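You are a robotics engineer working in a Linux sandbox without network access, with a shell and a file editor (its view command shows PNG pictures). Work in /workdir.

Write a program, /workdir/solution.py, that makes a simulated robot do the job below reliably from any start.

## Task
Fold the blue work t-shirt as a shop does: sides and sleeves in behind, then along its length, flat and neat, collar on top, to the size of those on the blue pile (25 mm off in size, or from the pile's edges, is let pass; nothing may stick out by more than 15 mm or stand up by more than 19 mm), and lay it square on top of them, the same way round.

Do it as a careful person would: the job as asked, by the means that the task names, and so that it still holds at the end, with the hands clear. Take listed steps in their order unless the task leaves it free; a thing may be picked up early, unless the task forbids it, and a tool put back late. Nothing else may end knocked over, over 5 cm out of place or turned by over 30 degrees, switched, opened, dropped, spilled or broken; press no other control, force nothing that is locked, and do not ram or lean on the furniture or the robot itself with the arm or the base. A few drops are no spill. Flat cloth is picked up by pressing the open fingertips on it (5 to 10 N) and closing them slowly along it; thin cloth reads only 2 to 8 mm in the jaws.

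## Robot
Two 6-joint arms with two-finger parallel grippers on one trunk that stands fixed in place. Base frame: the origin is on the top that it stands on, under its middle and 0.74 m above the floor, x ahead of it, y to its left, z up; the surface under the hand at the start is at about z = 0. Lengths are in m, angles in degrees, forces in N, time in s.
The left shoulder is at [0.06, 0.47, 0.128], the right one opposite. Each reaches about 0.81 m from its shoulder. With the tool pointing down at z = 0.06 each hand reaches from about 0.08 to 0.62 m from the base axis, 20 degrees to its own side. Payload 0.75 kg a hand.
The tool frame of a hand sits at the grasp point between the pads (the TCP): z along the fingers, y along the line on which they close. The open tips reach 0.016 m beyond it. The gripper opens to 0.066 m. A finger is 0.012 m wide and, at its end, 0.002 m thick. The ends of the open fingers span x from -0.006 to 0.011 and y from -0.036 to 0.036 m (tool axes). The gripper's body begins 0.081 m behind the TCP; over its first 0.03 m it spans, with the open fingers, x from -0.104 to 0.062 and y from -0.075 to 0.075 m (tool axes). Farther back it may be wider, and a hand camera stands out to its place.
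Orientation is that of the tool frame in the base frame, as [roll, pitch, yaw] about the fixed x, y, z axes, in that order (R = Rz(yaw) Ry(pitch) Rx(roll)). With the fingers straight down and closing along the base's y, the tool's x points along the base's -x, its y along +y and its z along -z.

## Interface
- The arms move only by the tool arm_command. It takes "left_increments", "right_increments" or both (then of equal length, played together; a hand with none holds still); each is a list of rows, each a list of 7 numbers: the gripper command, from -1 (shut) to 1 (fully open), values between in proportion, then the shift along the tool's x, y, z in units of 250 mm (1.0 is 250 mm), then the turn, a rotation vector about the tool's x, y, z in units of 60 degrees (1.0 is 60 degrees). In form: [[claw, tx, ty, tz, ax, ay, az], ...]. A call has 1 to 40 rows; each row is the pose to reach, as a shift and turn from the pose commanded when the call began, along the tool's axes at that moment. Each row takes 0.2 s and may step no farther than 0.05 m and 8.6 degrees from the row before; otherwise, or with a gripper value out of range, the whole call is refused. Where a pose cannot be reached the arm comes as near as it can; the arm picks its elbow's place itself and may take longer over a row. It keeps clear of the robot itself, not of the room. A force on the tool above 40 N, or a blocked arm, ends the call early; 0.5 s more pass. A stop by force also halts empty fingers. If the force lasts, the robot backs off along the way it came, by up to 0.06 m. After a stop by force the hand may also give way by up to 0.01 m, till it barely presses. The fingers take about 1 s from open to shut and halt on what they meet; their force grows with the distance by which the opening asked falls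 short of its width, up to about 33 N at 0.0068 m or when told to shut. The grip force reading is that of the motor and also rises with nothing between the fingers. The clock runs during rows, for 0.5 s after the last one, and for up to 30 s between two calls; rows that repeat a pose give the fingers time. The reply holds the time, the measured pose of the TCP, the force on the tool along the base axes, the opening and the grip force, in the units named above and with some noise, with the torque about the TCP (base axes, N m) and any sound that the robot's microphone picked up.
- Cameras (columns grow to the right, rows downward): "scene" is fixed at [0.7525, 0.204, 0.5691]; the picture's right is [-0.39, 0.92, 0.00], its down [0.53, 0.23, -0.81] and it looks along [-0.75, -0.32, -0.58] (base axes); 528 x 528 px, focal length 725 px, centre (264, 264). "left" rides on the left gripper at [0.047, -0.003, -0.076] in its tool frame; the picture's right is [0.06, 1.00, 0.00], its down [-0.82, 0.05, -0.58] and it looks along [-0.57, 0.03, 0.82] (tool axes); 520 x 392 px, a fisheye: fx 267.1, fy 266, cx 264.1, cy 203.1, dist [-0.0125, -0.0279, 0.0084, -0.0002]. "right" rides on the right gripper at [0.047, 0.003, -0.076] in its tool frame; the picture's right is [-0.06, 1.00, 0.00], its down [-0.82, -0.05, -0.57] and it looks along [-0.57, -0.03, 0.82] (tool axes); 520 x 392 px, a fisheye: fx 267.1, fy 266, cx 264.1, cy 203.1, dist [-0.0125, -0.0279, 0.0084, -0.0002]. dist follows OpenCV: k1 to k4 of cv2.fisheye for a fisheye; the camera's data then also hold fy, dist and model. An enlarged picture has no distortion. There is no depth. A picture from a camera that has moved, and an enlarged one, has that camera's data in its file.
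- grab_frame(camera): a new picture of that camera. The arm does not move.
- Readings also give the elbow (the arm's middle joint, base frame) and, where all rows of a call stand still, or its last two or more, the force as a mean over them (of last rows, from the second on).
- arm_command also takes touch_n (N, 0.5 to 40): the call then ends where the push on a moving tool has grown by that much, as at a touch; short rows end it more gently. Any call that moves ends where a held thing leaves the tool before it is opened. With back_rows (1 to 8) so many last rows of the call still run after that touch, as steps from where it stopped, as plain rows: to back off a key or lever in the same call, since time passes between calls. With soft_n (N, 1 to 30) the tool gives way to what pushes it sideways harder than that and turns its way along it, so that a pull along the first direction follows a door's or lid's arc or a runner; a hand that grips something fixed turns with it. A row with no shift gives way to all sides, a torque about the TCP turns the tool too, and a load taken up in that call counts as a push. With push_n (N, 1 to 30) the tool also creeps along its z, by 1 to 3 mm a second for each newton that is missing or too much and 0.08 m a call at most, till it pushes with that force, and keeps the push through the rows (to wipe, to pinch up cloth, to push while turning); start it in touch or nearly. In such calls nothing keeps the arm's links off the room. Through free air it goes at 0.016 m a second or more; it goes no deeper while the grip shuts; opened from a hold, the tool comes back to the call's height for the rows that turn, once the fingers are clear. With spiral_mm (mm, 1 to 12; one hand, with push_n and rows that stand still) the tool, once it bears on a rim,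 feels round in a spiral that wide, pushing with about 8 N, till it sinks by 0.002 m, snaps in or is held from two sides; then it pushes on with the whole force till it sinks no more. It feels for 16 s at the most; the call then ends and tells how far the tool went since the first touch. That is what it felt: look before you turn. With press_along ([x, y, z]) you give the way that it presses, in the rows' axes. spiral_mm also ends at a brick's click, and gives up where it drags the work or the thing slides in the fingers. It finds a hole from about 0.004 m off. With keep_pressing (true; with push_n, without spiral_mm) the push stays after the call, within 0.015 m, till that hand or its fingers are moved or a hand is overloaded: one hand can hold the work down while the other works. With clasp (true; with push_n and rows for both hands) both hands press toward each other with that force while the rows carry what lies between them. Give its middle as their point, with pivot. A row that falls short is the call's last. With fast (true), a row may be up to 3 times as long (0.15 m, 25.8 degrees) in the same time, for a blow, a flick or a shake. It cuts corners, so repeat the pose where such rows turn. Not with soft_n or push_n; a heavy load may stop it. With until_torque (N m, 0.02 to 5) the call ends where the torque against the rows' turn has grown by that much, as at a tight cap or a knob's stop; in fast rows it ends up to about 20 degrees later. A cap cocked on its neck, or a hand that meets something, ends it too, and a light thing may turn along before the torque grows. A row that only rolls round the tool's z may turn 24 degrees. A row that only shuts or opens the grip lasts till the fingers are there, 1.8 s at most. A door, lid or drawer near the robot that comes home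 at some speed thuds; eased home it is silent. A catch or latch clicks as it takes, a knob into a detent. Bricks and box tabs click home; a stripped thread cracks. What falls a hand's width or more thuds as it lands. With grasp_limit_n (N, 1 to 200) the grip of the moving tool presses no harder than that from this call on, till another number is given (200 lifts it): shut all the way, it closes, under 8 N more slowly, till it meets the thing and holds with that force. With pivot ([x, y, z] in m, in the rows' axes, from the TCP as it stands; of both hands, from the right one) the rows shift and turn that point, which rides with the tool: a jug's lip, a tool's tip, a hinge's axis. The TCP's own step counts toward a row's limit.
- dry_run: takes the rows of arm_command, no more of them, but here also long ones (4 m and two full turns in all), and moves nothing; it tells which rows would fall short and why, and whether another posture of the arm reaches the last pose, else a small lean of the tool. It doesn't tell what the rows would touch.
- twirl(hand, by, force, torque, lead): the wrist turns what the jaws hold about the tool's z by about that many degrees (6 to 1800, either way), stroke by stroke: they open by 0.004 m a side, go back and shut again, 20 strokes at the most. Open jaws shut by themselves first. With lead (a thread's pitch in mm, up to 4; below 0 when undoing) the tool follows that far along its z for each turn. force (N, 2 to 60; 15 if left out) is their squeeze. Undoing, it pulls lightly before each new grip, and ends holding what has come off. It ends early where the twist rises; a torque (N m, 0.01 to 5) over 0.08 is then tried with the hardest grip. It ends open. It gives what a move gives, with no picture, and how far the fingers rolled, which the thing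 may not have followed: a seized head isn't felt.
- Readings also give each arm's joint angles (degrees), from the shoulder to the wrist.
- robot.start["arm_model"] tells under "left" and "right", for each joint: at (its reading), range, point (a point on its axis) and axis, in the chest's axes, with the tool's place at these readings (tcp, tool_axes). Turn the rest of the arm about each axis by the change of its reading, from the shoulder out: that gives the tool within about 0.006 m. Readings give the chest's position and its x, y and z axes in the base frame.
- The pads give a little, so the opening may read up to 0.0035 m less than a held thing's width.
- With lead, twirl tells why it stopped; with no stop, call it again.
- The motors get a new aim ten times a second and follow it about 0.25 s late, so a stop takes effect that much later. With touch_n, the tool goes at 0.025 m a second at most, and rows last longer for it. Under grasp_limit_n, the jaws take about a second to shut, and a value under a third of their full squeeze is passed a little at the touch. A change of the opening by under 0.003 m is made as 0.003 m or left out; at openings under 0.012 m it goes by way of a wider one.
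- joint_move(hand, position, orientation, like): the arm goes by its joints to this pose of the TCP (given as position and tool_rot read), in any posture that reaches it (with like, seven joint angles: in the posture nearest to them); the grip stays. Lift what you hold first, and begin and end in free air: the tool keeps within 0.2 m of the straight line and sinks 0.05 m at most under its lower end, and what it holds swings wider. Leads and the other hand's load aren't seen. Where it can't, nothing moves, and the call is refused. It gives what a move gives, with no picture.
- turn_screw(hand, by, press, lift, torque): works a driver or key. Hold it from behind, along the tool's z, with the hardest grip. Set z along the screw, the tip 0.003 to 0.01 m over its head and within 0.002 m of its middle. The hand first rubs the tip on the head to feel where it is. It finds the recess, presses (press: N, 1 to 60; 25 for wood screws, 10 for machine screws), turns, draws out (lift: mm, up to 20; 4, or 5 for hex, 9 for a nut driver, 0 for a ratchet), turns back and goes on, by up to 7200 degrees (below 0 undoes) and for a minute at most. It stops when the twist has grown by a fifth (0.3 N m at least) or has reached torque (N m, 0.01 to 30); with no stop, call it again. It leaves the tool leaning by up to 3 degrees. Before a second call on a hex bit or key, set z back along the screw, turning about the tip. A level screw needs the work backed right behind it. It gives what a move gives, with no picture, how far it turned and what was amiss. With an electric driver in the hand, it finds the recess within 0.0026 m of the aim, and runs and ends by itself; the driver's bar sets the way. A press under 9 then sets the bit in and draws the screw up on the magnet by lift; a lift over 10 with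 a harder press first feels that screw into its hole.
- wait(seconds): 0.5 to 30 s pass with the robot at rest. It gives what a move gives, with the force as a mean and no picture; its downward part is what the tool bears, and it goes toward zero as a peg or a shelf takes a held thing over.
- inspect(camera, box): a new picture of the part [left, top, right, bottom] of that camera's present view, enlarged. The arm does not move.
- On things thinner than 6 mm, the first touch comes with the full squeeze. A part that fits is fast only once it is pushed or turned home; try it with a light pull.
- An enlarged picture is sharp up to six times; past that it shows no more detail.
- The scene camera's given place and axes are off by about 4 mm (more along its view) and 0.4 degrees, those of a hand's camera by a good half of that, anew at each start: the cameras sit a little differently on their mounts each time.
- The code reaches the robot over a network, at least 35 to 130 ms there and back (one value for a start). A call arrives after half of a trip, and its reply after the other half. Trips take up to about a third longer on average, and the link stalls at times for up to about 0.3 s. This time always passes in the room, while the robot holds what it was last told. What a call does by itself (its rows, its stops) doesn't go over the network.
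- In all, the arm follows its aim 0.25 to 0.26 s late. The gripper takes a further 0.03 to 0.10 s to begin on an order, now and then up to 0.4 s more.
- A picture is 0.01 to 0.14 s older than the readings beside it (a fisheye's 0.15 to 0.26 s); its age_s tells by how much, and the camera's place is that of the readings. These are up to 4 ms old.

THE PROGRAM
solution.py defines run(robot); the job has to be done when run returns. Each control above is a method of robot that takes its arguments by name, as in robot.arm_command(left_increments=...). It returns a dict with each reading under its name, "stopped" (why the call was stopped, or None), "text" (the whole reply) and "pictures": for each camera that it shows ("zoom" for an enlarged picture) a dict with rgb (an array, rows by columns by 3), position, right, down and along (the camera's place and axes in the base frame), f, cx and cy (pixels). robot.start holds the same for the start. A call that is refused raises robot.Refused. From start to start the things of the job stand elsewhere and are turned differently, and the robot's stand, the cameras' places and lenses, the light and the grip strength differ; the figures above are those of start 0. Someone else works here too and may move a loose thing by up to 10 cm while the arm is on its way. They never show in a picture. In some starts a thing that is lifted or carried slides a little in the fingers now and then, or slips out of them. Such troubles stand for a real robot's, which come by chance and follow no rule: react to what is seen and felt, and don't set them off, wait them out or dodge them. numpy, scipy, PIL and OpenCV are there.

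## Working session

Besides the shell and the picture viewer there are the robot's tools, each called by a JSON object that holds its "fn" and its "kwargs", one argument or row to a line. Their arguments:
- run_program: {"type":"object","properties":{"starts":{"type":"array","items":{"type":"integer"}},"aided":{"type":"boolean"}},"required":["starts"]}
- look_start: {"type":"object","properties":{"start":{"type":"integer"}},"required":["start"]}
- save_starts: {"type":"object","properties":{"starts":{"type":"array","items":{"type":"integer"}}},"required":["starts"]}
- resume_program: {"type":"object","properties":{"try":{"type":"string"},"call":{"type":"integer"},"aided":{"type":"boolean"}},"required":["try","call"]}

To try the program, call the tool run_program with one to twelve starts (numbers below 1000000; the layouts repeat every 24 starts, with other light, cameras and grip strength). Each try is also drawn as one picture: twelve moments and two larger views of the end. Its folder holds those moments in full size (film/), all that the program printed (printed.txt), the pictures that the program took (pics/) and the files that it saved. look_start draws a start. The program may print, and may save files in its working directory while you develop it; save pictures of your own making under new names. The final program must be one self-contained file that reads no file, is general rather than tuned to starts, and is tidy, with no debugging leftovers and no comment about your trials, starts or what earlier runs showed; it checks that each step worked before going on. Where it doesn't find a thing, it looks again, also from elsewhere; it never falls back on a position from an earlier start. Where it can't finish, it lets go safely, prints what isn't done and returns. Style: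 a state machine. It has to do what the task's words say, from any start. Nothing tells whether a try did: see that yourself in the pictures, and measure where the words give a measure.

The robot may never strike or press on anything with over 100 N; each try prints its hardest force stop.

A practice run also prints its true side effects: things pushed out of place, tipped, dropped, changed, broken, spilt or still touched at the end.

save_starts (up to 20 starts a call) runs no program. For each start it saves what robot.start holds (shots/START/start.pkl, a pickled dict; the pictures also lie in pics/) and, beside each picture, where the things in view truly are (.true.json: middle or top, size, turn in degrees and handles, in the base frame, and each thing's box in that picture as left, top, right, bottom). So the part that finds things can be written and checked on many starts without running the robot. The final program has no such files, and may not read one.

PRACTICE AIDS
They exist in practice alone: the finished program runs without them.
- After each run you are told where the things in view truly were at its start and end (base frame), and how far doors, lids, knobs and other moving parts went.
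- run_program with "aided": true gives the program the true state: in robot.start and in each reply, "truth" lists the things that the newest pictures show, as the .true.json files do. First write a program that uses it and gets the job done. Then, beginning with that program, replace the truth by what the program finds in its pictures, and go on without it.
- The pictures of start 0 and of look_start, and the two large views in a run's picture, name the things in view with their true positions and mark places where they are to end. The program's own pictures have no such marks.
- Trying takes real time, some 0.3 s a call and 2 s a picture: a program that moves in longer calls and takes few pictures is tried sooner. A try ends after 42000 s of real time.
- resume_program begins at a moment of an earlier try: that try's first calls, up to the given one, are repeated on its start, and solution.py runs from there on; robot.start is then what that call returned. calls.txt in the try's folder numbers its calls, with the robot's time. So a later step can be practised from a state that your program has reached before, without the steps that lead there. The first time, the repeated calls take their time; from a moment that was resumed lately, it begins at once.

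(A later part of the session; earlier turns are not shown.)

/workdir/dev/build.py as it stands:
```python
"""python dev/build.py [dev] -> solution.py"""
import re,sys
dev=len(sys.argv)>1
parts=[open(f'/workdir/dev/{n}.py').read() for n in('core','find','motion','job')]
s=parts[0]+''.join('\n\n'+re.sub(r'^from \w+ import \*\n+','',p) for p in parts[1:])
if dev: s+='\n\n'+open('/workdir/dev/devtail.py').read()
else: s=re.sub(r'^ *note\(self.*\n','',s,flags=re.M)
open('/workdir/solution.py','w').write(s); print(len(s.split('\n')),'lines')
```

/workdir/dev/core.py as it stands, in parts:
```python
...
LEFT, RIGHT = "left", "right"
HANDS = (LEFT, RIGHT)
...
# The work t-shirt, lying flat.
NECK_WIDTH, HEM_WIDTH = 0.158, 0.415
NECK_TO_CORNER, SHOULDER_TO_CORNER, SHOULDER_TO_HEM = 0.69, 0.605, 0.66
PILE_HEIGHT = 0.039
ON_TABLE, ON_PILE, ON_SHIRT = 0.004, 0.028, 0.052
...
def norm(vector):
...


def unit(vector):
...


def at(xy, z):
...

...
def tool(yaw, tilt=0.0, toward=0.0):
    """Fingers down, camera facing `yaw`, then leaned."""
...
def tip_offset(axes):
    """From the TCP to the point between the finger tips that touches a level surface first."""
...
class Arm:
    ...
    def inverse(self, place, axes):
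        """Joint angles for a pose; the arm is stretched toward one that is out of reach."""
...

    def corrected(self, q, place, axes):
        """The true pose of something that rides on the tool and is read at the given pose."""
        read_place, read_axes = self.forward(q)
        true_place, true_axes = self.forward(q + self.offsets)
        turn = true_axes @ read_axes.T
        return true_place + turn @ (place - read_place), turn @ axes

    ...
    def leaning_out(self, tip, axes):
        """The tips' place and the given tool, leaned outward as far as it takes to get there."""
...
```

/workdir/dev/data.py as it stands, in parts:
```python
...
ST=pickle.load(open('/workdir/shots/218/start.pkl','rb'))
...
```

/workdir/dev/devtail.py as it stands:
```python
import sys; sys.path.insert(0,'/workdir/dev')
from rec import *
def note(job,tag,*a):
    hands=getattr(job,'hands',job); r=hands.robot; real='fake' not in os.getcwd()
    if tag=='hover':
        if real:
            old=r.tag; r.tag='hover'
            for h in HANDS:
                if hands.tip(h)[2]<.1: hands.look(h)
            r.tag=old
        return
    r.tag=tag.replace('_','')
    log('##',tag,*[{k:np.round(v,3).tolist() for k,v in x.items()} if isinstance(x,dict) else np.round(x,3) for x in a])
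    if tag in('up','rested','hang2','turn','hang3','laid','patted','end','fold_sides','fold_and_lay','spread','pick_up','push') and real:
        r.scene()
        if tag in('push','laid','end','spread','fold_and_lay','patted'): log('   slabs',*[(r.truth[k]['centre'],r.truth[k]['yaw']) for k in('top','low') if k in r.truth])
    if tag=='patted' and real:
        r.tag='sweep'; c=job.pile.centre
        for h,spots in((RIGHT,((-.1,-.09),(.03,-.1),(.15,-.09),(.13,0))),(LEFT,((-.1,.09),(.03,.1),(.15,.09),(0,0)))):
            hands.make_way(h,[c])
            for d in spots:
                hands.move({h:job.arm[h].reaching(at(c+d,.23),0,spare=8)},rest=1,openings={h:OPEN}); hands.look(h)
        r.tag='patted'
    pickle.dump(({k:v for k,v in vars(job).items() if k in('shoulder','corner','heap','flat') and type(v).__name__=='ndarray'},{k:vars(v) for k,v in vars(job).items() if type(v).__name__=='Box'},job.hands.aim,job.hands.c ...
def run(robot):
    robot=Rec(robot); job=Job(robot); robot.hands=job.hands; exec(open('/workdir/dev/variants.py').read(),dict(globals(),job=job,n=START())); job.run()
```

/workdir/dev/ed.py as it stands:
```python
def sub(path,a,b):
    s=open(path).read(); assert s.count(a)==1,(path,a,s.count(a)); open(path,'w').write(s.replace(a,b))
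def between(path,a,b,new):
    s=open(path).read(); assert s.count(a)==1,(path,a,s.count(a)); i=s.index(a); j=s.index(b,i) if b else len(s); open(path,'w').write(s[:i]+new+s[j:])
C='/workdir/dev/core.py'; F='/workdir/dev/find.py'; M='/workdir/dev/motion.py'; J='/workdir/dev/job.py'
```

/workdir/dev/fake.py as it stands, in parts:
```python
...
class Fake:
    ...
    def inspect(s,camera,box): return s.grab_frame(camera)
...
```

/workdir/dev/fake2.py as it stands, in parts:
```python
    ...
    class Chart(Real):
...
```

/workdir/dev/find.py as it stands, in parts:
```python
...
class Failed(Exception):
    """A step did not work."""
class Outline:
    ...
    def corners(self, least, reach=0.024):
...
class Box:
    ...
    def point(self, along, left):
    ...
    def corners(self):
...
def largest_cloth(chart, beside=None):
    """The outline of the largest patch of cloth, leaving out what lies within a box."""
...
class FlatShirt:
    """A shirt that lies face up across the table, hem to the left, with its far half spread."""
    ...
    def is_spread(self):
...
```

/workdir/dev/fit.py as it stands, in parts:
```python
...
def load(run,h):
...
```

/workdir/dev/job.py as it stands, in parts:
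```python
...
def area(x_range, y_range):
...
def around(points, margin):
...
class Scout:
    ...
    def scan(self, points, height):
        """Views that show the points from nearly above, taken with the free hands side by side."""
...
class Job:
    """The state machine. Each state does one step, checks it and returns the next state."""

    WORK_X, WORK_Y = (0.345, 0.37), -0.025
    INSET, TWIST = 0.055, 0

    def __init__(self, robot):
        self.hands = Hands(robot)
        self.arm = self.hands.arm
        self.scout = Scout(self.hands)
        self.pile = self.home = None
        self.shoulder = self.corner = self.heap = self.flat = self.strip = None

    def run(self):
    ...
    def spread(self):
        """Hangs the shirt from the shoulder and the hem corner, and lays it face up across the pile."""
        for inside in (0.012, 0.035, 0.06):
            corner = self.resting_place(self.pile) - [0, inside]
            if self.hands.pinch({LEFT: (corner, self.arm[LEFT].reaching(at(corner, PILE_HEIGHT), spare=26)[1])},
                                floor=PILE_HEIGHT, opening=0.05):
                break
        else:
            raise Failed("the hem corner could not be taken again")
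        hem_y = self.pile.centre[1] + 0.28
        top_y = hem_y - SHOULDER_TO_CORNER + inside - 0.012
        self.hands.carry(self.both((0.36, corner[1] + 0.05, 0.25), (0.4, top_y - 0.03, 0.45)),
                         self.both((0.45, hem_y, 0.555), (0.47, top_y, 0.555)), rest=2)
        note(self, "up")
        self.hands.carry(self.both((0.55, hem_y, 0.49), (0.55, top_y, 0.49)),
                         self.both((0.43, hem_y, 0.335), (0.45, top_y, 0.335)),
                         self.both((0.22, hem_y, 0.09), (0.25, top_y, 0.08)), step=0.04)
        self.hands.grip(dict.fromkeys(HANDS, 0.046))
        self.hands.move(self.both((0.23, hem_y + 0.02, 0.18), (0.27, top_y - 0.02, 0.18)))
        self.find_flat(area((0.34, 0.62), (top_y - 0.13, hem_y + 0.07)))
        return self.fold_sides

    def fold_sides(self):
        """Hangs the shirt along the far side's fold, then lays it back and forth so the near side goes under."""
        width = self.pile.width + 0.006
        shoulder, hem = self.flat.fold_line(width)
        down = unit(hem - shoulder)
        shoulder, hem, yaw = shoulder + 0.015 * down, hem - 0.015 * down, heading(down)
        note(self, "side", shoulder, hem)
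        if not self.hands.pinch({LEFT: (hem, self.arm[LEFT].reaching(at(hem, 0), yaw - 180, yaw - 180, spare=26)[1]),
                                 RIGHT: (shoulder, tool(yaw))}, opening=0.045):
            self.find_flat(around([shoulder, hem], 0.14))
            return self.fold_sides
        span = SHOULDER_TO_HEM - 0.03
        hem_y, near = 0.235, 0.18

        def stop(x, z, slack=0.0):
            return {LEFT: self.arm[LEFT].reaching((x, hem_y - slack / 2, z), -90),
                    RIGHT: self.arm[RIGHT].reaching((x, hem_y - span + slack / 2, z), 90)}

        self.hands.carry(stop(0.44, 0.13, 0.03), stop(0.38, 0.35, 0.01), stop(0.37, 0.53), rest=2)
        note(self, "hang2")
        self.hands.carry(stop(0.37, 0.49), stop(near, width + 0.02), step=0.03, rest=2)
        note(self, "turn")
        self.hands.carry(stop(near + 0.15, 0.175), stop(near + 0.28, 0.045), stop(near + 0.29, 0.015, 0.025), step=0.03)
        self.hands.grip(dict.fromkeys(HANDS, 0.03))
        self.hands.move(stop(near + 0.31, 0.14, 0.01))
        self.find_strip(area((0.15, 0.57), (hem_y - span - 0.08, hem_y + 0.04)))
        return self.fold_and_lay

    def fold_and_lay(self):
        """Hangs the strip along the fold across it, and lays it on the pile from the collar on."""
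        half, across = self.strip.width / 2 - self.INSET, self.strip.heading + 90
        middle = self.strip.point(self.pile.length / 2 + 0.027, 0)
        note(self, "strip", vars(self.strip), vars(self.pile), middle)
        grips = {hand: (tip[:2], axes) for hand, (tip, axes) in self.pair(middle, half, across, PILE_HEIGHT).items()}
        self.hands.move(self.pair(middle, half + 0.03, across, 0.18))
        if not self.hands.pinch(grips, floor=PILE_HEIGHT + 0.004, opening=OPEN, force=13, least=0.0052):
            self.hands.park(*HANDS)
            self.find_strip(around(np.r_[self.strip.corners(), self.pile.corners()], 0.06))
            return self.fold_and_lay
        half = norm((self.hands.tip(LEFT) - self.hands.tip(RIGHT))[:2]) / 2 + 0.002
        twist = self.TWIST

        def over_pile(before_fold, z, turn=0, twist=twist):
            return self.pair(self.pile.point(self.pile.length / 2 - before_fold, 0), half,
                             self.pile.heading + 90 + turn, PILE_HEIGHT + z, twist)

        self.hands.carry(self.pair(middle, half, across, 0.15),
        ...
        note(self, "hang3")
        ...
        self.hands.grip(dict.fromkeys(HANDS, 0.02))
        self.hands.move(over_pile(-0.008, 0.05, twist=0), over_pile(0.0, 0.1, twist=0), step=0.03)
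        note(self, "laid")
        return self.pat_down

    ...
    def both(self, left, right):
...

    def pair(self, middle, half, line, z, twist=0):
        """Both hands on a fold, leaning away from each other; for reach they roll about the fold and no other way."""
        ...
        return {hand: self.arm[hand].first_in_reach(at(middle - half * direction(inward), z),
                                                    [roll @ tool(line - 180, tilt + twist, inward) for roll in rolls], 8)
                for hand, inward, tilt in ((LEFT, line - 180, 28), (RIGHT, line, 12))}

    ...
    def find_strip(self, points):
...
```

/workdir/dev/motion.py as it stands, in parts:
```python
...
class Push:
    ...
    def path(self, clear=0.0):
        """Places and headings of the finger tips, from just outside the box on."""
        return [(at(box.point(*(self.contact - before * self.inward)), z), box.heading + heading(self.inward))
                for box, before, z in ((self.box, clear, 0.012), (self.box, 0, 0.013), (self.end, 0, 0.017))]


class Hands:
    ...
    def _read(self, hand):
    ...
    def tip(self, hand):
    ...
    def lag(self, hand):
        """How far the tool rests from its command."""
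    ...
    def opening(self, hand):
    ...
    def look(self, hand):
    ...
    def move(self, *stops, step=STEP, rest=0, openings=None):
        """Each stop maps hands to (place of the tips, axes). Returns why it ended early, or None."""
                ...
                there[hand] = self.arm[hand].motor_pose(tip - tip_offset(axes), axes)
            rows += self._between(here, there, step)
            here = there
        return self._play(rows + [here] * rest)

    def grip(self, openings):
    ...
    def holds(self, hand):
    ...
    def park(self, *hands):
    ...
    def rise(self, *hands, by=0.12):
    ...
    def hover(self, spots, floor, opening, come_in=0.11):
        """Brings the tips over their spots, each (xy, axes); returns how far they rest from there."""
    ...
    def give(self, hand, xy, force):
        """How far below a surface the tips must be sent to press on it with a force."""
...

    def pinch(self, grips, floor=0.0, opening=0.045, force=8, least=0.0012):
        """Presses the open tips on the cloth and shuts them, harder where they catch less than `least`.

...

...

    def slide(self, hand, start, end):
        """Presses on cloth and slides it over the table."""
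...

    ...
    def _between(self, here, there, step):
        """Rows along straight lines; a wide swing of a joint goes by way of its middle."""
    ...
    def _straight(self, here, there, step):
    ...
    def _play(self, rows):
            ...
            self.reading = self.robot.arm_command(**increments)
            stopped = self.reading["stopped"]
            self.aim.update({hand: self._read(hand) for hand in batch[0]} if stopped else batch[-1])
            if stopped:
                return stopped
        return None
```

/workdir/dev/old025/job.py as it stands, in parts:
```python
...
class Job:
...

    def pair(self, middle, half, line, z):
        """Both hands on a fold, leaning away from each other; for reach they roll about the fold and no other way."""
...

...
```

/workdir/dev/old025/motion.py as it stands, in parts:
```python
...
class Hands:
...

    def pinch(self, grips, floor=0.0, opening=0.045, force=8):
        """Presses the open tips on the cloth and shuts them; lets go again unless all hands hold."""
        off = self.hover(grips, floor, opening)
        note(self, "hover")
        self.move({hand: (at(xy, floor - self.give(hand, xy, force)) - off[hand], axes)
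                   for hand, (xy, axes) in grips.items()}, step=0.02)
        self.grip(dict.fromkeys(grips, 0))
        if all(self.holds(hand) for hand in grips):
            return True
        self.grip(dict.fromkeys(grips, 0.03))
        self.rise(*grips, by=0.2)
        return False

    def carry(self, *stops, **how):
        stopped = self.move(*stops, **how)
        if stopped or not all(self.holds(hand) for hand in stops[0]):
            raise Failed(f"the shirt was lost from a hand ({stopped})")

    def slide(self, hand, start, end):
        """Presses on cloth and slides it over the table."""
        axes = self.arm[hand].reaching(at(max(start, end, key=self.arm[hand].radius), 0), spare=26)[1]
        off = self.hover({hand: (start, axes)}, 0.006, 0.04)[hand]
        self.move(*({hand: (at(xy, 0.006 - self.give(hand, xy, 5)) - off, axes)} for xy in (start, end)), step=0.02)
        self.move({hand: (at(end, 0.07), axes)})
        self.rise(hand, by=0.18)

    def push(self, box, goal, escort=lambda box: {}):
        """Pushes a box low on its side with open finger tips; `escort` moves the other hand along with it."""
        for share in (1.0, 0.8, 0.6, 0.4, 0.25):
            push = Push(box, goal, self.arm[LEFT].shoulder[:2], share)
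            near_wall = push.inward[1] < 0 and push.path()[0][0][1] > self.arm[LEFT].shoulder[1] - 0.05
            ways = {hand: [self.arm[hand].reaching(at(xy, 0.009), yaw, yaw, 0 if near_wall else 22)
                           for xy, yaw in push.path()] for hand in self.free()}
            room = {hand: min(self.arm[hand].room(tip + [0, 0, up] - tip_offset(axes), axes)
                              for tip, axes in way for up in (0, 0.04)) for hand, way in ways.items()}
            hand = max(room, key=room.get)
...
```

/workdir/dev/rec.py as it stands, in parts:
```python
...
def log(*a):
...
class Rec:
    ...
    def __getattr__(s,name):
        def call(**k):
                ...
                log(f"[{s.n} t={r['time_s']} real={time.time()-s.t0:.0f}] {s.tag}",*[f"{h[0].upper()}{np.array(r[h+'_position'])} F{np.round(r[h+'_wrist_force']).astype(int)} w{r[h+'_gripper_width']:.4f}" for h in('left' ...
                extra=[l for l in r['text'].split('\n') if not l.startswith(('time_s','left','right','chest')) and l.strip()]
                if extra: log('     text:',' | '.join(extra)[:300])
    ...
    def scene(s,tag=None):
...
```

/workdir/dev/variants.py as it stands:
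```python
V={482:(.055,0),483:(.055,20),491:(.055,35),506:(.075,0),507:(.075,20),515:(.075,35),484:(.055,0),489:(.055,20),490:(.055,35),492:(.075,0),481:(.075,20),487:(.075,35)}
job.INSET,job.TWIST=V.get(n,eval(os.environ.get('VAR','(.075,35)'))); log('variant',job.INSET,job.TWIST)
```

```bash
cd /workdir && mkdir -p dev/old026 && cp dev/{core,find,motion,job,devtail}.py dev/old026/ && cat > /tmp/e.py <<'E'
import sys; sys.path.insert(0,'/workdir/dev')
from ed import *
sub(M,"((self.box, clear, 0.012), (self.box, 0, 0.013), (self.end, 0, 0.017))","((self.box, clear, 0.011), (self.box, 0, 0.012), (self.end, 0, 0.015))")
between(M,"    def pinch(self","    def slide(self",'''    def pinch(self, grips, floor=0.0, opening=0.045, force=8):
        """Presses the open tips on the cloth and shuts them. Lets go again unless all hands hold some."""
        off = self.hover(grips, floor, opening)
        note(self, "hover")
        self.move({hand: (at(xy, floor - self.give(hand, xy, force)) - off[hand], axes)
                   for hand, (xy, axes) in grips.items()}, step=0.02)
        self.grip(dict.fromkeys(grips, 0))
        if all(self.holds(hand) for hand in grips):
            return True
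        self.grip(dict.fromkeys(grips, opening))
        self.rise(*grips, by=0.2)
        return False

    def take_ridge(self, pinched, grips, floor, lift):
        """Lifts pinched cloth till the layers beneath rise into its ridge, lets that stand and takes all of it."""
        def over(spots, height):
            return {hand: (at(xy, floor + height), axes) for hand, (xy, axes) in spots.items()}

        self.move(over(pinched, lift), over(pinched, 0.025), step=0.02)
        self.grip(dict.fromkeys(grips, 0.06))
        off = {hand: self.tip(hand) - tip for hand, (tip, _) in over(pinched, 0.025).items()}
        note(self, "ridge")
        self.move(*({hand: (tip - off[hand], axes) for hand, (tip, axes) in over(grips, height).items()}
                    for height in (0.025, 0.006)), step=0.02)
        self.grip(dict.fromkeys(grips, 0))
        note(self, "regrip")

    def carry(self, *stops, **how):
        stopped = self.move(*stops, **how)
        if stopped or any(norm(self.lag(hand)) > 0.05 for hand in stops[0]):
            raise Failed(f"a hand did not get where it was sent ({stopped})")
        if not all(self.holds(hand) for hand in stops[0]):
            raise Failed("the shirt slipped from a hand")

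''')
sub(J,'''    WORK_X, WORK_Y = (0.345, 0.37), -0.025
    INSET, TWIST = 0.055, 0
''','''    WORK_X, WORK_Y = (0.365, 0.385), -0.025
    FIRST, BITE, LIFT, INSET, TAUT, BACK, LOW = 0.04, 0.045, 0.05, 0.04, 0.006, 0.42, 0.3
''')
between(J,"        self.hands.carry(self.both((0.36, corner[1] + 0.05","        self.hands.grip(dict.fromkeys(HANDS, 0.046))",'''        self.hands.carry(self.both((0.36, corner[1] + 0.05, 0.25), (0.4, top_y - 0.03, 0.45)),
                         self.both((0.45, hem_y, 0.57), (0.47, top_y, 0.55)),
                         self.both((0.55, hem_y, 0.56), (0.56, top_y, 0.52)), rest=2)
        note(self, "up")
        self.hands.carry(self.both((0.55, hem_y - 0.005, 0.52), (0.55, top_y, 0.44)),
                         self.both((0.21, hem_y - 0.007, 0.21), (0.25, top_y, 0.13)),
                         self.both((0.19, hem_y - 0.007, 0.1), (0.23, top_y, 0.07)), step=0.04)
''')
sub(J,"self.hands.move(self.both((0.23, hem_y + 0.02, 0.18), (0.27, top_y - 0.02, 0.18)))","self.hands.move(self.both((0.21, hem_y + 0.02, 0.19), (0.25, top_y - 0.02, 0.18)))")
sub(J,"self.find_flat(area((0.34, 0.62),","self.find_flat(area((0.28, 0.62),")
sub(J,"hem_y, near = 0.235, 0.18","hem_y, near = 0.22, 0.18")
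sub(J,"stop(near, width + 0.02)","stop(near, width + 0.027)")
sub(J,"stop(near + 0.15, 0.175), stop(near + 0.28, 0.045), stop(near + 0.29, 0.015, 0.025)","stop(near + 0.155, 0.178), stop(near + 0.286, 0.045), stop(near + 0.296, 0.015, 0.025)")
between(J,"        half, across = self.strip.width / 2 - self.INSET","        note(self, \"laid\")",'''        across = self.strip.heading + 90
        middle = self.strip.point(self.pile.length / 2 + 0.027, 0)
        note(self, "strip", vars(self.strip), vars(self.pile), middle)

        def grips(inset):
            pair = self.pair(middle, self.strip.width / 2 - inset, across, PILE_HEIGHT)
            return {hand: (tip[:2], axes) for hand, (tip, axes) in pair.items()}

        self.hands.move(self.pair(middle, self.strip.width / 2, across, 0.18))
        if not self.hands.pinch(grips(self.FIRST), floor=PILE_HEIGHT + 0.004, opening=self.BITE, force=9):
            self.hands.park(*HANDS)
            self.find_strip(around(np.r_[self.strip.corners(), self.pile.corners()], 0.06))
            return self.fold_and_lay
        self.hands.take_ridge(grips(self.FIRST), grips(self.INSET), PILE_HEIGHT + 0.004, self.LIFT)
        if min(self.hands.opening(hand) for hand in HANDS) < 0.0052:
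            self.hands.take_ridge(grips(self.INSET), grips(self.INSET), PILE_HEIGHT + 0.004, self.LIFT)
        half = norm((self.hands.tip(LEFT) - self.hands.tip(RIGHT))[:2]) / 2 + self.TAUT

        def over_pile(before_fold, z, turn=0):
            return self.pair(self.pile.point(self.pile.length / 2 - before_fold, -0.008), half,
                             self.pile.heading + 90 + turn, PILE_HEIGHT + z)

        self.hands.carry(self.pair(middle, half - self.TAUT / 2, across, 0.15),
                         self.pair(middle + [-0.015, 0], half, across - 5, 0.27),
                         over_pile(0.235, 0.32, 72), over_pile(0.26, 0.37, 58), over_pile(0.29, 0.38, 40),
                         over_pile(0.33, 0.38, 20), over_pile(self.BACK - 0.04, 0.38), over_pile(self.BACK, 0.35),
                         step=0.035, rest=2)
        note(self, "hang3")
        self.hands.carry(over_pile(self.BACK, self.LOW), over_pile(self.BACK - 0.03, self.LOW - 0.03),
                         over_pile(0.2, 0.145), over_pile(0.05, 0.022), over_pile(0.036, 0.01), step=0.03, rest=1)
        note(self, "down")
        self.hands.grip(dict.fromkeys(HANDS, 0.02))
        self.hands.move(over_pile(-0.005, 0.028), over_pile(-0.012, 0.05), over_pile(0.0, 0.1), step=0.03)
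''')
sub(J,"def pair(self, middle, half, line, z, twist=0):","def pair(self, middle, half, line, z):")
sub(J,"tilt + twist, inward","tilt, inward")
sub(J,"((LEFT, line - 180, 28), (RIGHT, line, 12))","((LEFT, line - 180, 22), (RIGHT, line, 8))")
sub(C,"NECK_WIDTH, HEM_WIDTH = 0.158, 0.415","NECK_WIDTH, HEM_WIDTH = 0.158, 0.455")
D='/workdir/dev/devtail.py'
sub(D,"    r.tag=tag.replace('_','')\n","""    r.tag=tag.replace('_','')
    if tag in('ridge','regrip','hang3','down') and real:
        for h in HANDS: hands.look(h)
        zoom(r,(.36,-.05,.05) if tag!='hang3' else (.15,-.03,.22),.17 if tag in('ridge','regrip') else .26)
    if tag in('laid','patted') and real: zoom(r,(.37,-.03,.06),.25)
    if tag in('ridge','regrip'): return
""")
sub(D,"def note(","""def zoom(r,p,size):
    c=r.start['pictures']['scene']; d=np.subtract(p,c['position']); k=c['f']/(d@c['along']); u,v=c['cx']+k*(d@c['right']),c['cy']+k*(d@c['down']); s=min(k*size,263)
    u,v=np.clip([u,v],s,527-s)
    try: r.inspect(camera='scene',box=[int(u-s),int(v-s),int(u+s),int(v+s)])
    except Exception as e: log('zoom',e)
_flat=Job.find_flat
def find_flat(job,points):
    r=job.hands.robot
    if 'shirt' not in r.truth: return _flat(job,points)
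    o=largest_cloth(Chart(job.scout.scan(points,.29),ON_TABLE)); job.flat=f=FlatShirt(o); r.scene(); N=r.truth['shirt']['neck']; P=o.points
    k=np.flatnonzero((P[:,0]>N[0]+.02)&(P[:,0]<N[0]+.095)); best=int(k[P[k,1].argmin()])
    log('   neck found',f.neck is not None and P[f.neck],'truth',P[best],f.is_spread())
    if f.neck is None or norm(P[f.neck]-P[best])>.03: f.neck=best
Job.find_flat=find_flat
def note(""")
open('/workdir/dev/variants.py','w').write('''K='FIRST BITE LIFT INSET TAUT BACK LOW'.split()
V={530:(.04,.045,.04,.04,.006,.42,.30),531:(.025,.045,.04,.04,.006,.40,.32),539:(.04,.066,.04,.04,.003,.42,.30),
554:(.03,.045,.07,.03,.006,.42,.30),555:(.025,.066,.07,.05,.006,.42,.30),563:(.05,.045,.07,.05,.009,.40,.32),
578:(.03,.066,.04,.03,.009,.40,.32),579:(.04,.045,.07,.04,.009,.42,.30),587:(.02,.045,.07,.04,.006,.42,.30),
528:(.05,.066,.04,.05,.006,.42,.30),535:(.02,.045,.04,.02,.006,.42,.30),541:(.035,.035,.10,.035,.006,.42,.30)}
for k,v in zip(K,V.get(n,V[int(os.environ.get('VAR',535))])): setattr(job,k,v)
log('variant',*[getattr(job,k) for k in K])
''')
E
python /tmp/e.py && python dev/build.py dev && python dev/fake2.py 0 2 3 7 11 13 2>&1 | cut -c1-200
```

```text
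1275 lines
== 0 time 193.2 calls 81 looks 46 pushes 4
    strip   call 55 margin right -5.9 [ 0.456 -0.067  0.099]
== 2 time 174.2 calls 75 looks 44 pushes 2
    strip   call 56 margin right -5.9 [ 0.455 -0.066  0.099]
    ridge   call 58 margin right -3.4 [ 0.46  -0.066  0.084]
== 3 time 175.2 calls 75 looks 42 pushes 2
    strip   call 54 margin right -5.9 [ 0.456 -0.066  0.099]
    ridge   call 56 margin right -2.5 [ 0.46  -0.066  0.084]
== 7 time 179.6 calls 75 looks 43 pushes 3
    strip   call 53 margin right -0.6 [ 0.457 -0.071  0.084]
    strip   call 56 margin right -5.9 [ 0.455 -0.072  0.099]
    strip   call 57 margin right -0.6 [ 0.457 -0.071  0.084]
    ridge   call 58 margin right -5.4 [ 0.46  -0.072  0.084]
    regrip   call 60 margin right -1.7 [ 0.115 -0.155  0.411]
== 11 time 189.6 calls 78 looks 44 pushes 4
    strip   call 54 margin right -5.9 [ 0.456 -0.067  0.099]
    ridge   call 56 margin right -1.3 [ 0.46  -0.067  0.084]
== 13 time 206.8 calls 86 looks 48 pushes 4
    strip   call 61 margin right -2.6 [ 0.457 -0.062  0.099]
```

```bash
cd /workdir && cat > /tmp/e.py <<'E'
import sys; sys.path.insert(0,'/workdir/dev')
from ed import *
sub(M,"return {hand: (at(xy, floor + height), axes) for hand, (xy, axes) in spots.items()}\n\n        self.move(over","return {hand: self.arm[hand].leaning_out(at(xy, floor + height), axes)\n                    for hand, (xy, axes) in spots.items()}\n\n        self.move(over")
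sub(J,"hem_y, near = 0.22, 0.18","hem_y, near = 0.215, 0.175")
E
python /tmp/e.py && python dev/build.py dev && python dev/fake2.py 0 7 2>&1 | cut -c1-200; VAR=541 python dev/fake2.py 13 | cut -c1-200; cat > /tmp/t.py <<'E'
import sys; sys.path.insert(0,'/workdir/dev')
from data import *
from job import *
class R: start=ST
j=Job(R)
for x,y in((.335,-.08),(.345,-.07),(.335,-.06)):
  for half in(.09,.10,.118):
    P=j.pair(np.array([x,y]),half,180,.039); print(x,y,half,[(h,round(np.degrees(np.arcsin(a[2,1])))) for h,(t,a) in P.items()])
for x,z in((.12,.39),(.12,.34),(.15,.31),(.35,.18),(.52,.05),(.56,.09)):
    P=j.pair(np.array([x,-.033]),.106,90,z); print(x,z,[(h,round(np.degrees(np.arcsin(a[2,1]))),j.arm[h].inverse(t-tip_offset(a),a).round()) for h,(t,a) in P.items()])
E
python /tmp/t.py
```

```text
1276 lines
== 0 time 190.8 calls 81 looks 46 pushes 4
== 7 time 179.2 calls 75 looks 43 pushes 3
    strip   call 53 margin right -0.6 [ 0.457 -0.071  0.084]
    regrip   call 60 margin right -1.7 [ 0.116 -0.155  0.412]
== 13 time 207.4 calls 86 looks 48 pushes 4
0.335 -0.08 0.09 [('left', 0), ('right', 0)]
0.335 -0.08 0.1 [('left', 0), ('right', 0)]
0.335 -0.08 0.118 [('left', 0), ('right', 0)]
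0.345 -0.07 0.09 [('left', 0), ('right', 0)]
0.345 -0.07 0.1 [('left', 0), ('right', 0)]
0.345 -0.07 0.118 [('left', 0), ('right', 2)]
0.335 -0.06 0.09 [('left', 0), ('right', 0)]
0.335 -0.06 0.1 [('left', 0), ('right', 0)]
0.335 -0.06 0.118 [('left', 0), ('right', 2)]
0.12 0.39 [('left', 0, array([ 79.,   4.,  52.,   4., 103.,  -9.])), ('right', 6, array([ 83.,   1.,  53.,  -6., 117., 170.]))]
0.12 0.34 [('left', 0, array([ 79.,  -2.,  70.,   4.,  90., -10.])), ('right', -14, array([ 70.,  -2.,  69.,  17., 109., 167.]))]
0.15 0.31 [('left', 0, array([ 74.,  -3.,  77.,   6.,  85., -15.])), ('right', 0, array([ 74.,  -5.,  78.,   2., 100., 164.]))]
0.35 0.18 [('left', 0, array([ 48.,  15.,  79.,  15.,  70., -45.])), ('right', 0, array([ 46.,  12.,  81.,   6.,  81., 136.]))]
0.52 0.05 [('left', 0, array([ 35.,  48.,  48.,  19.,  72., -59.])), ('right', 0, array([ 33.,  45.,  52.,   7.,  79., 122.]))]
0.56 0.09 [('left', 8, array([ 34.,  51.,  34.,  14.,  76., -59.])), ('right', 6, array([ 32.,  50.,  35.,   4.,  86., 122.]))]
```

```bash
cd /workdir && cat > /tmp/e.py <<'E'
import sys; sys.path.insert(0,'/workdir/dev')
from ed import *
sub(J,"tool(line - 180, tilt, inward)","tool(inward, tilt, inward)")
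sub(J,"((LEFT, line - 180, 22), (RIGHT, line, 8))","((LEFT, line - 180, 26), (RIGHT, line, 12))")
E
python /tmp/e.py && python dev/build.py dev && python /tmp/t.py; python dev/fake2.py 0 7 2>&1 | cut -c1-200; VAR=541 python dev/fake2.py 13 | cut -c1-200; grep -B1 -A6 "text:" runs/026_start492/log.txt | cut -c1-250 | head -30; tail -22 runs/026_start492/log.txt | cut -c1-150
```

```text
1276 lines
0.335 -0.08 0.09 [('left', 0), ('right', 0)]
0.335 -0.08 0.1 [('left', 0), ('right', 0)]
0.335 -0.08 0.118 [('left', 0), ('right', 0)]
0.345 -0.07 0.09 [('left', 0), ('right', 0)]
0.345 -0.07 0.1 [('left', 0), ('right', 0)]
0.345 -0.07 0.118 [('left', 0), ('right', -6)]
0.335 -0.06 0.09 [('left', 0), ('right', 0)]
0.335 -0.06 0.1 [('left', 0), ('right', 0)]
0.335 -0.06 0.118 [('left', 0), ('right', -6)]
0.12 0.39 [('left', 0, array([79., -0., 58.,  5., 96., -9.])), ('right', 0, array([ 78.,  -2.,  56.,   3., 113., -10.]))]
0.12 0.34 [('left', 0, array([ 79.,  -5.,  75.,   5.,  85., -10.])), ('right', 0, array([ 78.,  -7.,  74.,   2., 102., -11.]))]
0.15 0.31 [('left', 0, array([ 74.,  -6.,  81.,   7.,  79., -16.])), ('right', 0, array([ 73.,  -8.,  81.,   4.,  96., -16.]))]
0.35 0.18 [('left', 0, array([ 47.,  13.,  83.,  19.,  66., -48.])), ('right', 0, array([ 45.,  10.,  84.,   9.,  78., -46.]))]
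0.52 0.05 [('left', 0, array([ 34.,  46.,  53.,  23.,  68., -63.])), ('right', 0, array([ 32.,  43.,  56.,  10.,  75., -60.]))]
0.56 0.09 [('left', 4, array([ 32.,  53.,  31.,  20.,  78., -60.])), ('right', -2, array([ 31.,  53.,  30.,   9.,  90., -59.]))]
== 0 time 191.4 calls 80 looks 46 pushes 4
== 7 time 176.8 calls 76 looks 44 pushes 3
== 13 time 208.8 calls 85 looks 47 pushes 4
    strip   call 58 margin right -0.2 [ 0.441 -0.061  0.085]
[221 t=314.7 real=5273] plan L[0.543 0.558 0.315] F[-5 -1 -4] w0.0660 R[ 0.277 -0.493  0.278] F[0 0 0] w0.0655 stopped in row 16 (left hand): the arm was blocked; the commanded pose is now the measured one
     text: stops so far: 1 | stopped in row 16 (left hand): the arm was blocked; the commanded pose is now the measured one
[222 t=315.4 real=5284] plan L[0.543 0.558 0.315] F[-5 -1 -5] w0.0660 
     text: stops so far: 1
## push [ 0.39  -0.035] -0.342 [0.388 0.265] -3.319
   truth push own [[0.375, -0.12, 0.045], [0.194, 0.016, 0.036], [0.281, -0.059, 0.04], [0.314, -0.096, 0.04]] N [0.224, -0.027, 0.041] open 0.15 top 
   slabs ([0.391, -0.058, 0.029], 89.0) ([0.376, -0.011, 0.009], 91.0)
[196 t=272.9 real=4667] push L[0.066 0.062 0.579] F[-1 -1 -7] w0.0660 
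[197 t=276.3 real=4670] push R[ 0.432 -0.17   0.261] F[10  4  5] w0.0655 
[198 t=283.9 real=4772] push R[0.227 0.031 0.058] F[ 2 -8  4] w0.0653 
[199 t=286.5 real=4824] push R[ 0.158 -0.146  0.356] F[-1  2 -3] w0.0655 
## plan [0.388 0.265] -4.845
[200 t=287.5 real=4843] plan L[0.066 0.064 0.582] F[ 1 -1 -5] w0.0660 
[202 t=288.4 real=4860] plan L[0.066 0.063 0.581] F[ 2 -2 -3] w0.0660 
[204 t=292.5 real=4928] plan L[0.083 0.079 0.574] F[ 2 -6 15] w0.0660 R[ 0.254 -0.237  0.475] F[0 1 0] w0.0655 
[207 t=294.7 real=4965] plan L[0.16  0.119 0.531] F[ 2 -1  4] w0.0660 
[209 t=296.2 real=4991] plan L[0.04  0.113 0.571] F[ 2 -6  8] w0.0660 
[211 t=298.9 real=5035] plan L[0.048 0.048 0.577] F[-1 -1 -3] w0.0660 R[ 0.209 -0.166  0.451] F[3 4 8] w0.0655 
[214 t=303.6 real=5110] plan L[0.052 0.074 0.477] F[  1 -13  24] w0.0660 
[216 t=306.8 real=5160] plan L[-0.159  0.121  0.543] F[-10  -9  29] w0.0660 
[218 t=308.7 real=5188] plan L[-0.117  0.129  0.496] F[ -9 -12  31] w0.0660 
[220 t=309.9 real=5206] plan L[-0.114  0.129  0.494] F[ -9 -11  30] w0.0660 R[ 0.203 -0.181  0.463] F[ 4  6 10] w0.0655 
[221 t=314.7 real=5273] plan L[0.543 0.558 0.315] F[-5 -1 -4] w0.0660 R[ 0.277 -0.493  0.278] F[0 0 0] w0.0655 stopped in row 16 (left hand): the arm 
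     text: stops so far: 1 | stopped in row 16 (left hand): the arm was blocked; the commanded pose is now the measured one
[222 t=315.4 real=5284] plan L[0.543 0.558 0.315] F[-5 -1 -5] w0.0660 
     text: stops so far: 1
```

```bash
cd /workdir && grep -E "\] (strip|hang3|laid|patdown)" runs/026_start492/log.txt | tail -9 | cut -c1-170; python - <<'E'
import pickle
H=pickle.load(open('/workdir/runs/026_start492/hist.pkl','rb'))
k=[i for i,(n,t,r) in enumerate(H) if t=='hang3']
for i in (k[0]-1,k[0]): print(H[i][0],H[i][2]['text'][:1200]); print(list(H[i][2]))
E
grep -nE "^ *1(3[6-9]|4[0-2])" runs/026_start492/calls.txt | cut -c1-300
```

```text
[160 t=229.8 real=4249] strip L[ 0.268 -0.034  0.065] F[-3  0 15] w0.0660 R[ 0.407 -0.021  0.061] F[ 3  2 15] w0.0660 
[161 t=235.4 real=4428] strip L[ 0.271 -0.035  0.065] F[-1  5 10] w0.0070 R[ 0.408 -0.02   0.06 ] F[ -9 -11   6] w0.0062 
[162 t=239.8 real=4514] strip L[0.244 0.025 0.445] F[-2  4 -3] w0.0065 R[ 0.312 -0.087  0.439] F[ 8 11 13] w0.0049 
[164 t=241.6 real=4543] hang3 L[0.225 0.002 0.413] F[  7 -11   9] w0.0065 R[ 0.303 -0.097  0.417] F[-3 -3 -4] w0.0049 
[165 t=243.1 real=4567] hang3 L[0.224 0.002 0.415] F[ 5 -8  6] w0.0203 R[ 0.305 -0.096  0.413] F[4 4 3] w0.0200 
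[166 t=243.9 real=4580] hang3 L[0.238 0.021 0.429] F[-6  8 -8] w0.0203 R[ 0.306 -0.094  0.411] F[ 3  1 -3] w0.0200 
[168 t=245.3 real=4598] patdown L[0.236 0.047 0.44 ] F[ 7 -8  9] w0.0244 R[ 0.299 -0.096  0.419] F[ 1  0 -2] w0.0239 
[169 t=251.9 real=4619] patdown L[ 0.056 -0.059  0.171] F[ 1 -9 -2] w0.0244 R[ 0.345 -0.133  0.105] F[ 1  1 -3] w0.0239 
[170 t=254.5 real=4646] patdown L[0.146 0.066 0.544] F[-3  3 -5] w0.0244 R[ 0.265 -0.268  0.443] F[ -6  -3 -10] w0.0239 
162 time_s: 239.8
left_position: [0.2436, 0.0249, 0.445]
left_tool_rot: [-157.1, 28.4, 137.5]
left_wrist_force: [-1.5, 3.7, -3.2]
left_wrist_torque: [-0.2, -0.02, 0.03]
left_gripper_width: 0.0065
left_gripper_force: 12.3
left_joint angles: [62.4, 25.2, 0.0, 13.9, 13.1, 106.7, 21.6]
left_elbow: [0.1439, 0.309, 0.3739]
left hand out of reach, approached as far as the arm can: row 19 (row 19: the arm is stretched; short by 0.003 m and 8.0 degrees)
right_position: [0.3122, -0.0875, 0.4388]
right_tool_rot: [149.4, -10.9, 132.2]
right_wrist_force: [7.5, 10.7, 12.8]
right_wrist_torque: [-0.13, 0.17, 0.12]
right_gripper_width: 0.0049
right_gripper_force: 27.5
right_joint angles: [55.6, 14.1, 0.0, 33.3, 2.4, 100.4, 107.4]
right_elbow: [0.134, -0.362, 0.404]
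left joints allow a turn about the tool's z of: [190.0, -150.0]
right joints allow a turn about the tool's z of: [60.0, -280.0]
chest position: [0.0002, -0.0001, 0.1279]
chest axes: [[1.0, 0.0, 0.0], [0.0, 1.0, 0.0], [0.0, 0.0, 1.0]]
['stopped', 'text', 'time_s', 'left_position', 'left_tool_rot', 'left_wrist_force', 'left_wrist_torque', 'left_gripper_width', 'left_gripper_force', 'left_joint angles', 'left_elbow', 'left hand out of reach, approached as far as the arm can', 'right_position', 'right_tool_rot', 'right_wrist_force', 'right_wrist_torque', 'right_gripper_width', 'right_gripper_force', 'right_joint angles', 'right_elbow', "left joints allow a turn about the tool's z of", "right joints allow a turn about the tool's z of", 'chest position', 'chest axes']
164 time_s: 241.6
left_position: [0.225, 0.0018, 0.4126]
left_tool_rot: [-134.3, 21.8, 146.7]
left_wrist_force: [6.8, -10.8, 8.9]
left_wrist_torque: [0.25, -0.04, -0.06]
left_gripper_width: 0.0065
left_gripper_force: 11.3
left_joint angles: [58.0, 9.1, 0.0, 55.7, 33.7, 78.0, 19.5]
left_elbow: [0.1157, 0.38, 0.4151]
right_position: [0.3031, -0.0973, 0.4169]
right_tool_rot: [162.4, -12.2, 129.4]
right_wrist_force: [-3.0, -2.8, -3.5]
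right_wrist_torque: [0.19, -0.16, -0.06]
right_gripper_width: 0.0049
right_gripper_force: 27.1
right_joint angles: [53.8, 25.3, 0.0, 14.9, 8.0, 119.3, 111.3]
right_elbow: [0.168, -0.323, 0.374]
right hand out of reach, approached as far as the arm can: row 4 (row 4: the arm is stretched; short by 0.005 m and 3.0 degrees)
left joints allow a turn about the tool's z of: [190.0, -150.0]
right joints allow a turn about the tool's z of: [60.0, -280.0]
chest position: [0.0002, -0.0001, 0.1279]
chest axes: [[1.0, 0.0, 0.0], [0.0, 1.0, 0.0], [0.0, 0.0, 1.0]]
['stopped', 'text', 'time_s', 'left_position', 'left_tool_rot', 'left_wrist_force', 'left_wrist_torque', 'left_gripper_width', 'left_gripper_force', 'left_joint angles', 'left_elbow', 'right_position', 'right_tool_rot', 'right_wrist_force', 'right_wrist_torque', 'right_gripper_width', 'right_gripper_force', 'right_joint angles', 'right_elbow', 'right hand out of reach, approached as far as the arm can', "left joints allow a turn about the tool's z of", "right joints allow a turn about the tool's z of", 'chest position', 'chest axes']
136:136 199.7 s arm_command
137:137 200.4 s arm_command
138:138 204.4 s arm_command
139:139 206.0 s arm_command
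140:140 206.8 s arm_command
141:141 209.4 s arm_command
142:142 211.8 s arm_command
```

```bash
cd /workdir && cat > /tmp/e.py <<'E'
import sys; sys.path.insert(0,'/workdir/dev')
from ed import *
sub(C,'''    def corrected(self, q''','''    def within_reach(self, place, axes):
        """The pose, leaned away from the shoulder where the arm is too short for it."""
        for _ in range(40):
            if norm(place - axes[:, 2] * self.HAND - self.shoulder) < self.UPPER + self.FORE - 0.002:
                break
            axes = Rotation.from_rotvec(0.02 * np.cross(axes[:, 2], unit(place - self.shoulder))).as_matrix() @ axes
        return place, axes

    def corrected(self, q''')
sub(M,'''            rows += self._between(here, there, step)
            here = there
''','''            for row in self._between(here, there, step):
                row = {hand: self.arm[hand].within_reach(*row[hand]) for hand in hands}
                rows += self._straight(here, row, step)
                here = row
''')
sub(M,'''            stopped = self.reading["stopped"]
            self.aim.update({hand: self._read(hand) for hand in batch[0]} if stopped else batch[-1])
            if stopped:
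                return stopped
''','''            self.aim.update(batch[-1])
            short = "out of reach" in self.reading["text"] and any(norm(self.lag(hand)) > 0.02 for hand in batch[0])
            if short or self.reading["stopped"]:
                self.aim.update({hand: self._read(hand) for hand in batch[0]})
                return self.reading["stopped"] or "out of reach"
''')
sub(M,"        if stopped or any(norm(self.lag(hand)) > 0.05 for hand in stops[0]):\n","        if stopped:\n")
sub('/workdir/dev/rec.py',"if not l.startswith(('time_s','left','right','chest')) and l.strip()]","if 'reach' in l or not l.startswith(('time_s','left','right','chest')) and l.strip()]")
E
python /tmp/e.py && python dev/build.py dev && python dev/fake2.py 0 7 2 3 11 13 2>&1 | cut -c1-200; python - <<'E'
import pickle,glob
for r in sorted(glob.glob('/workdir/runs/02[456]*')):
    for n,t,rd in pickle.load(open(r+'/hist.pkl','rb')):
        for l in rd['text'].split('\n'):
            if 'out of reach' in l and '492' not in r: print(r[-12:],n,t,l[:170])
E
```

```text
1287 lines
== 0 time 189.0 calls 80 looks 46 pushes 4
== 7 time 176.8 calls 76 looks 44 pushes 3
== 2 time 172.0 calls 75 looks 44 pushes 2
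== 3 time 172.8 calls 74 looks 41 pushes 2
== 11 time 187.8 calls 78 looks 45 pushes 4
== 13 time 207.8 calls 85 looks 47 pushes 4
/024_start28 122 push left hand out of reach, approached as far as the arm can: row 20 (row 20: joint 5 at its end (1 is at the shoulder); short by 0.004 m and 1.0 degrees)
/024_start28 124 push left hand out of reach, approached as far as the arm can: row 3 (row 3: joint 5 at its end (1 is at the shoulder); short by 0.031 m and 0.0 degrees)
/024_start29 107 push left hand out of reach, approached as far as the arm can: row 12 (row 12: joint 5 at its end (1 is at the shoulder); short by 0.012 m and 0.0 degrees)
/024_start29 109 push left hand out of reach, approached as far as the arm can: row 4 (row 4: joint 5 at its end (1 is at the shoulder); short by 0.032 m and 0.0 degrees)
```

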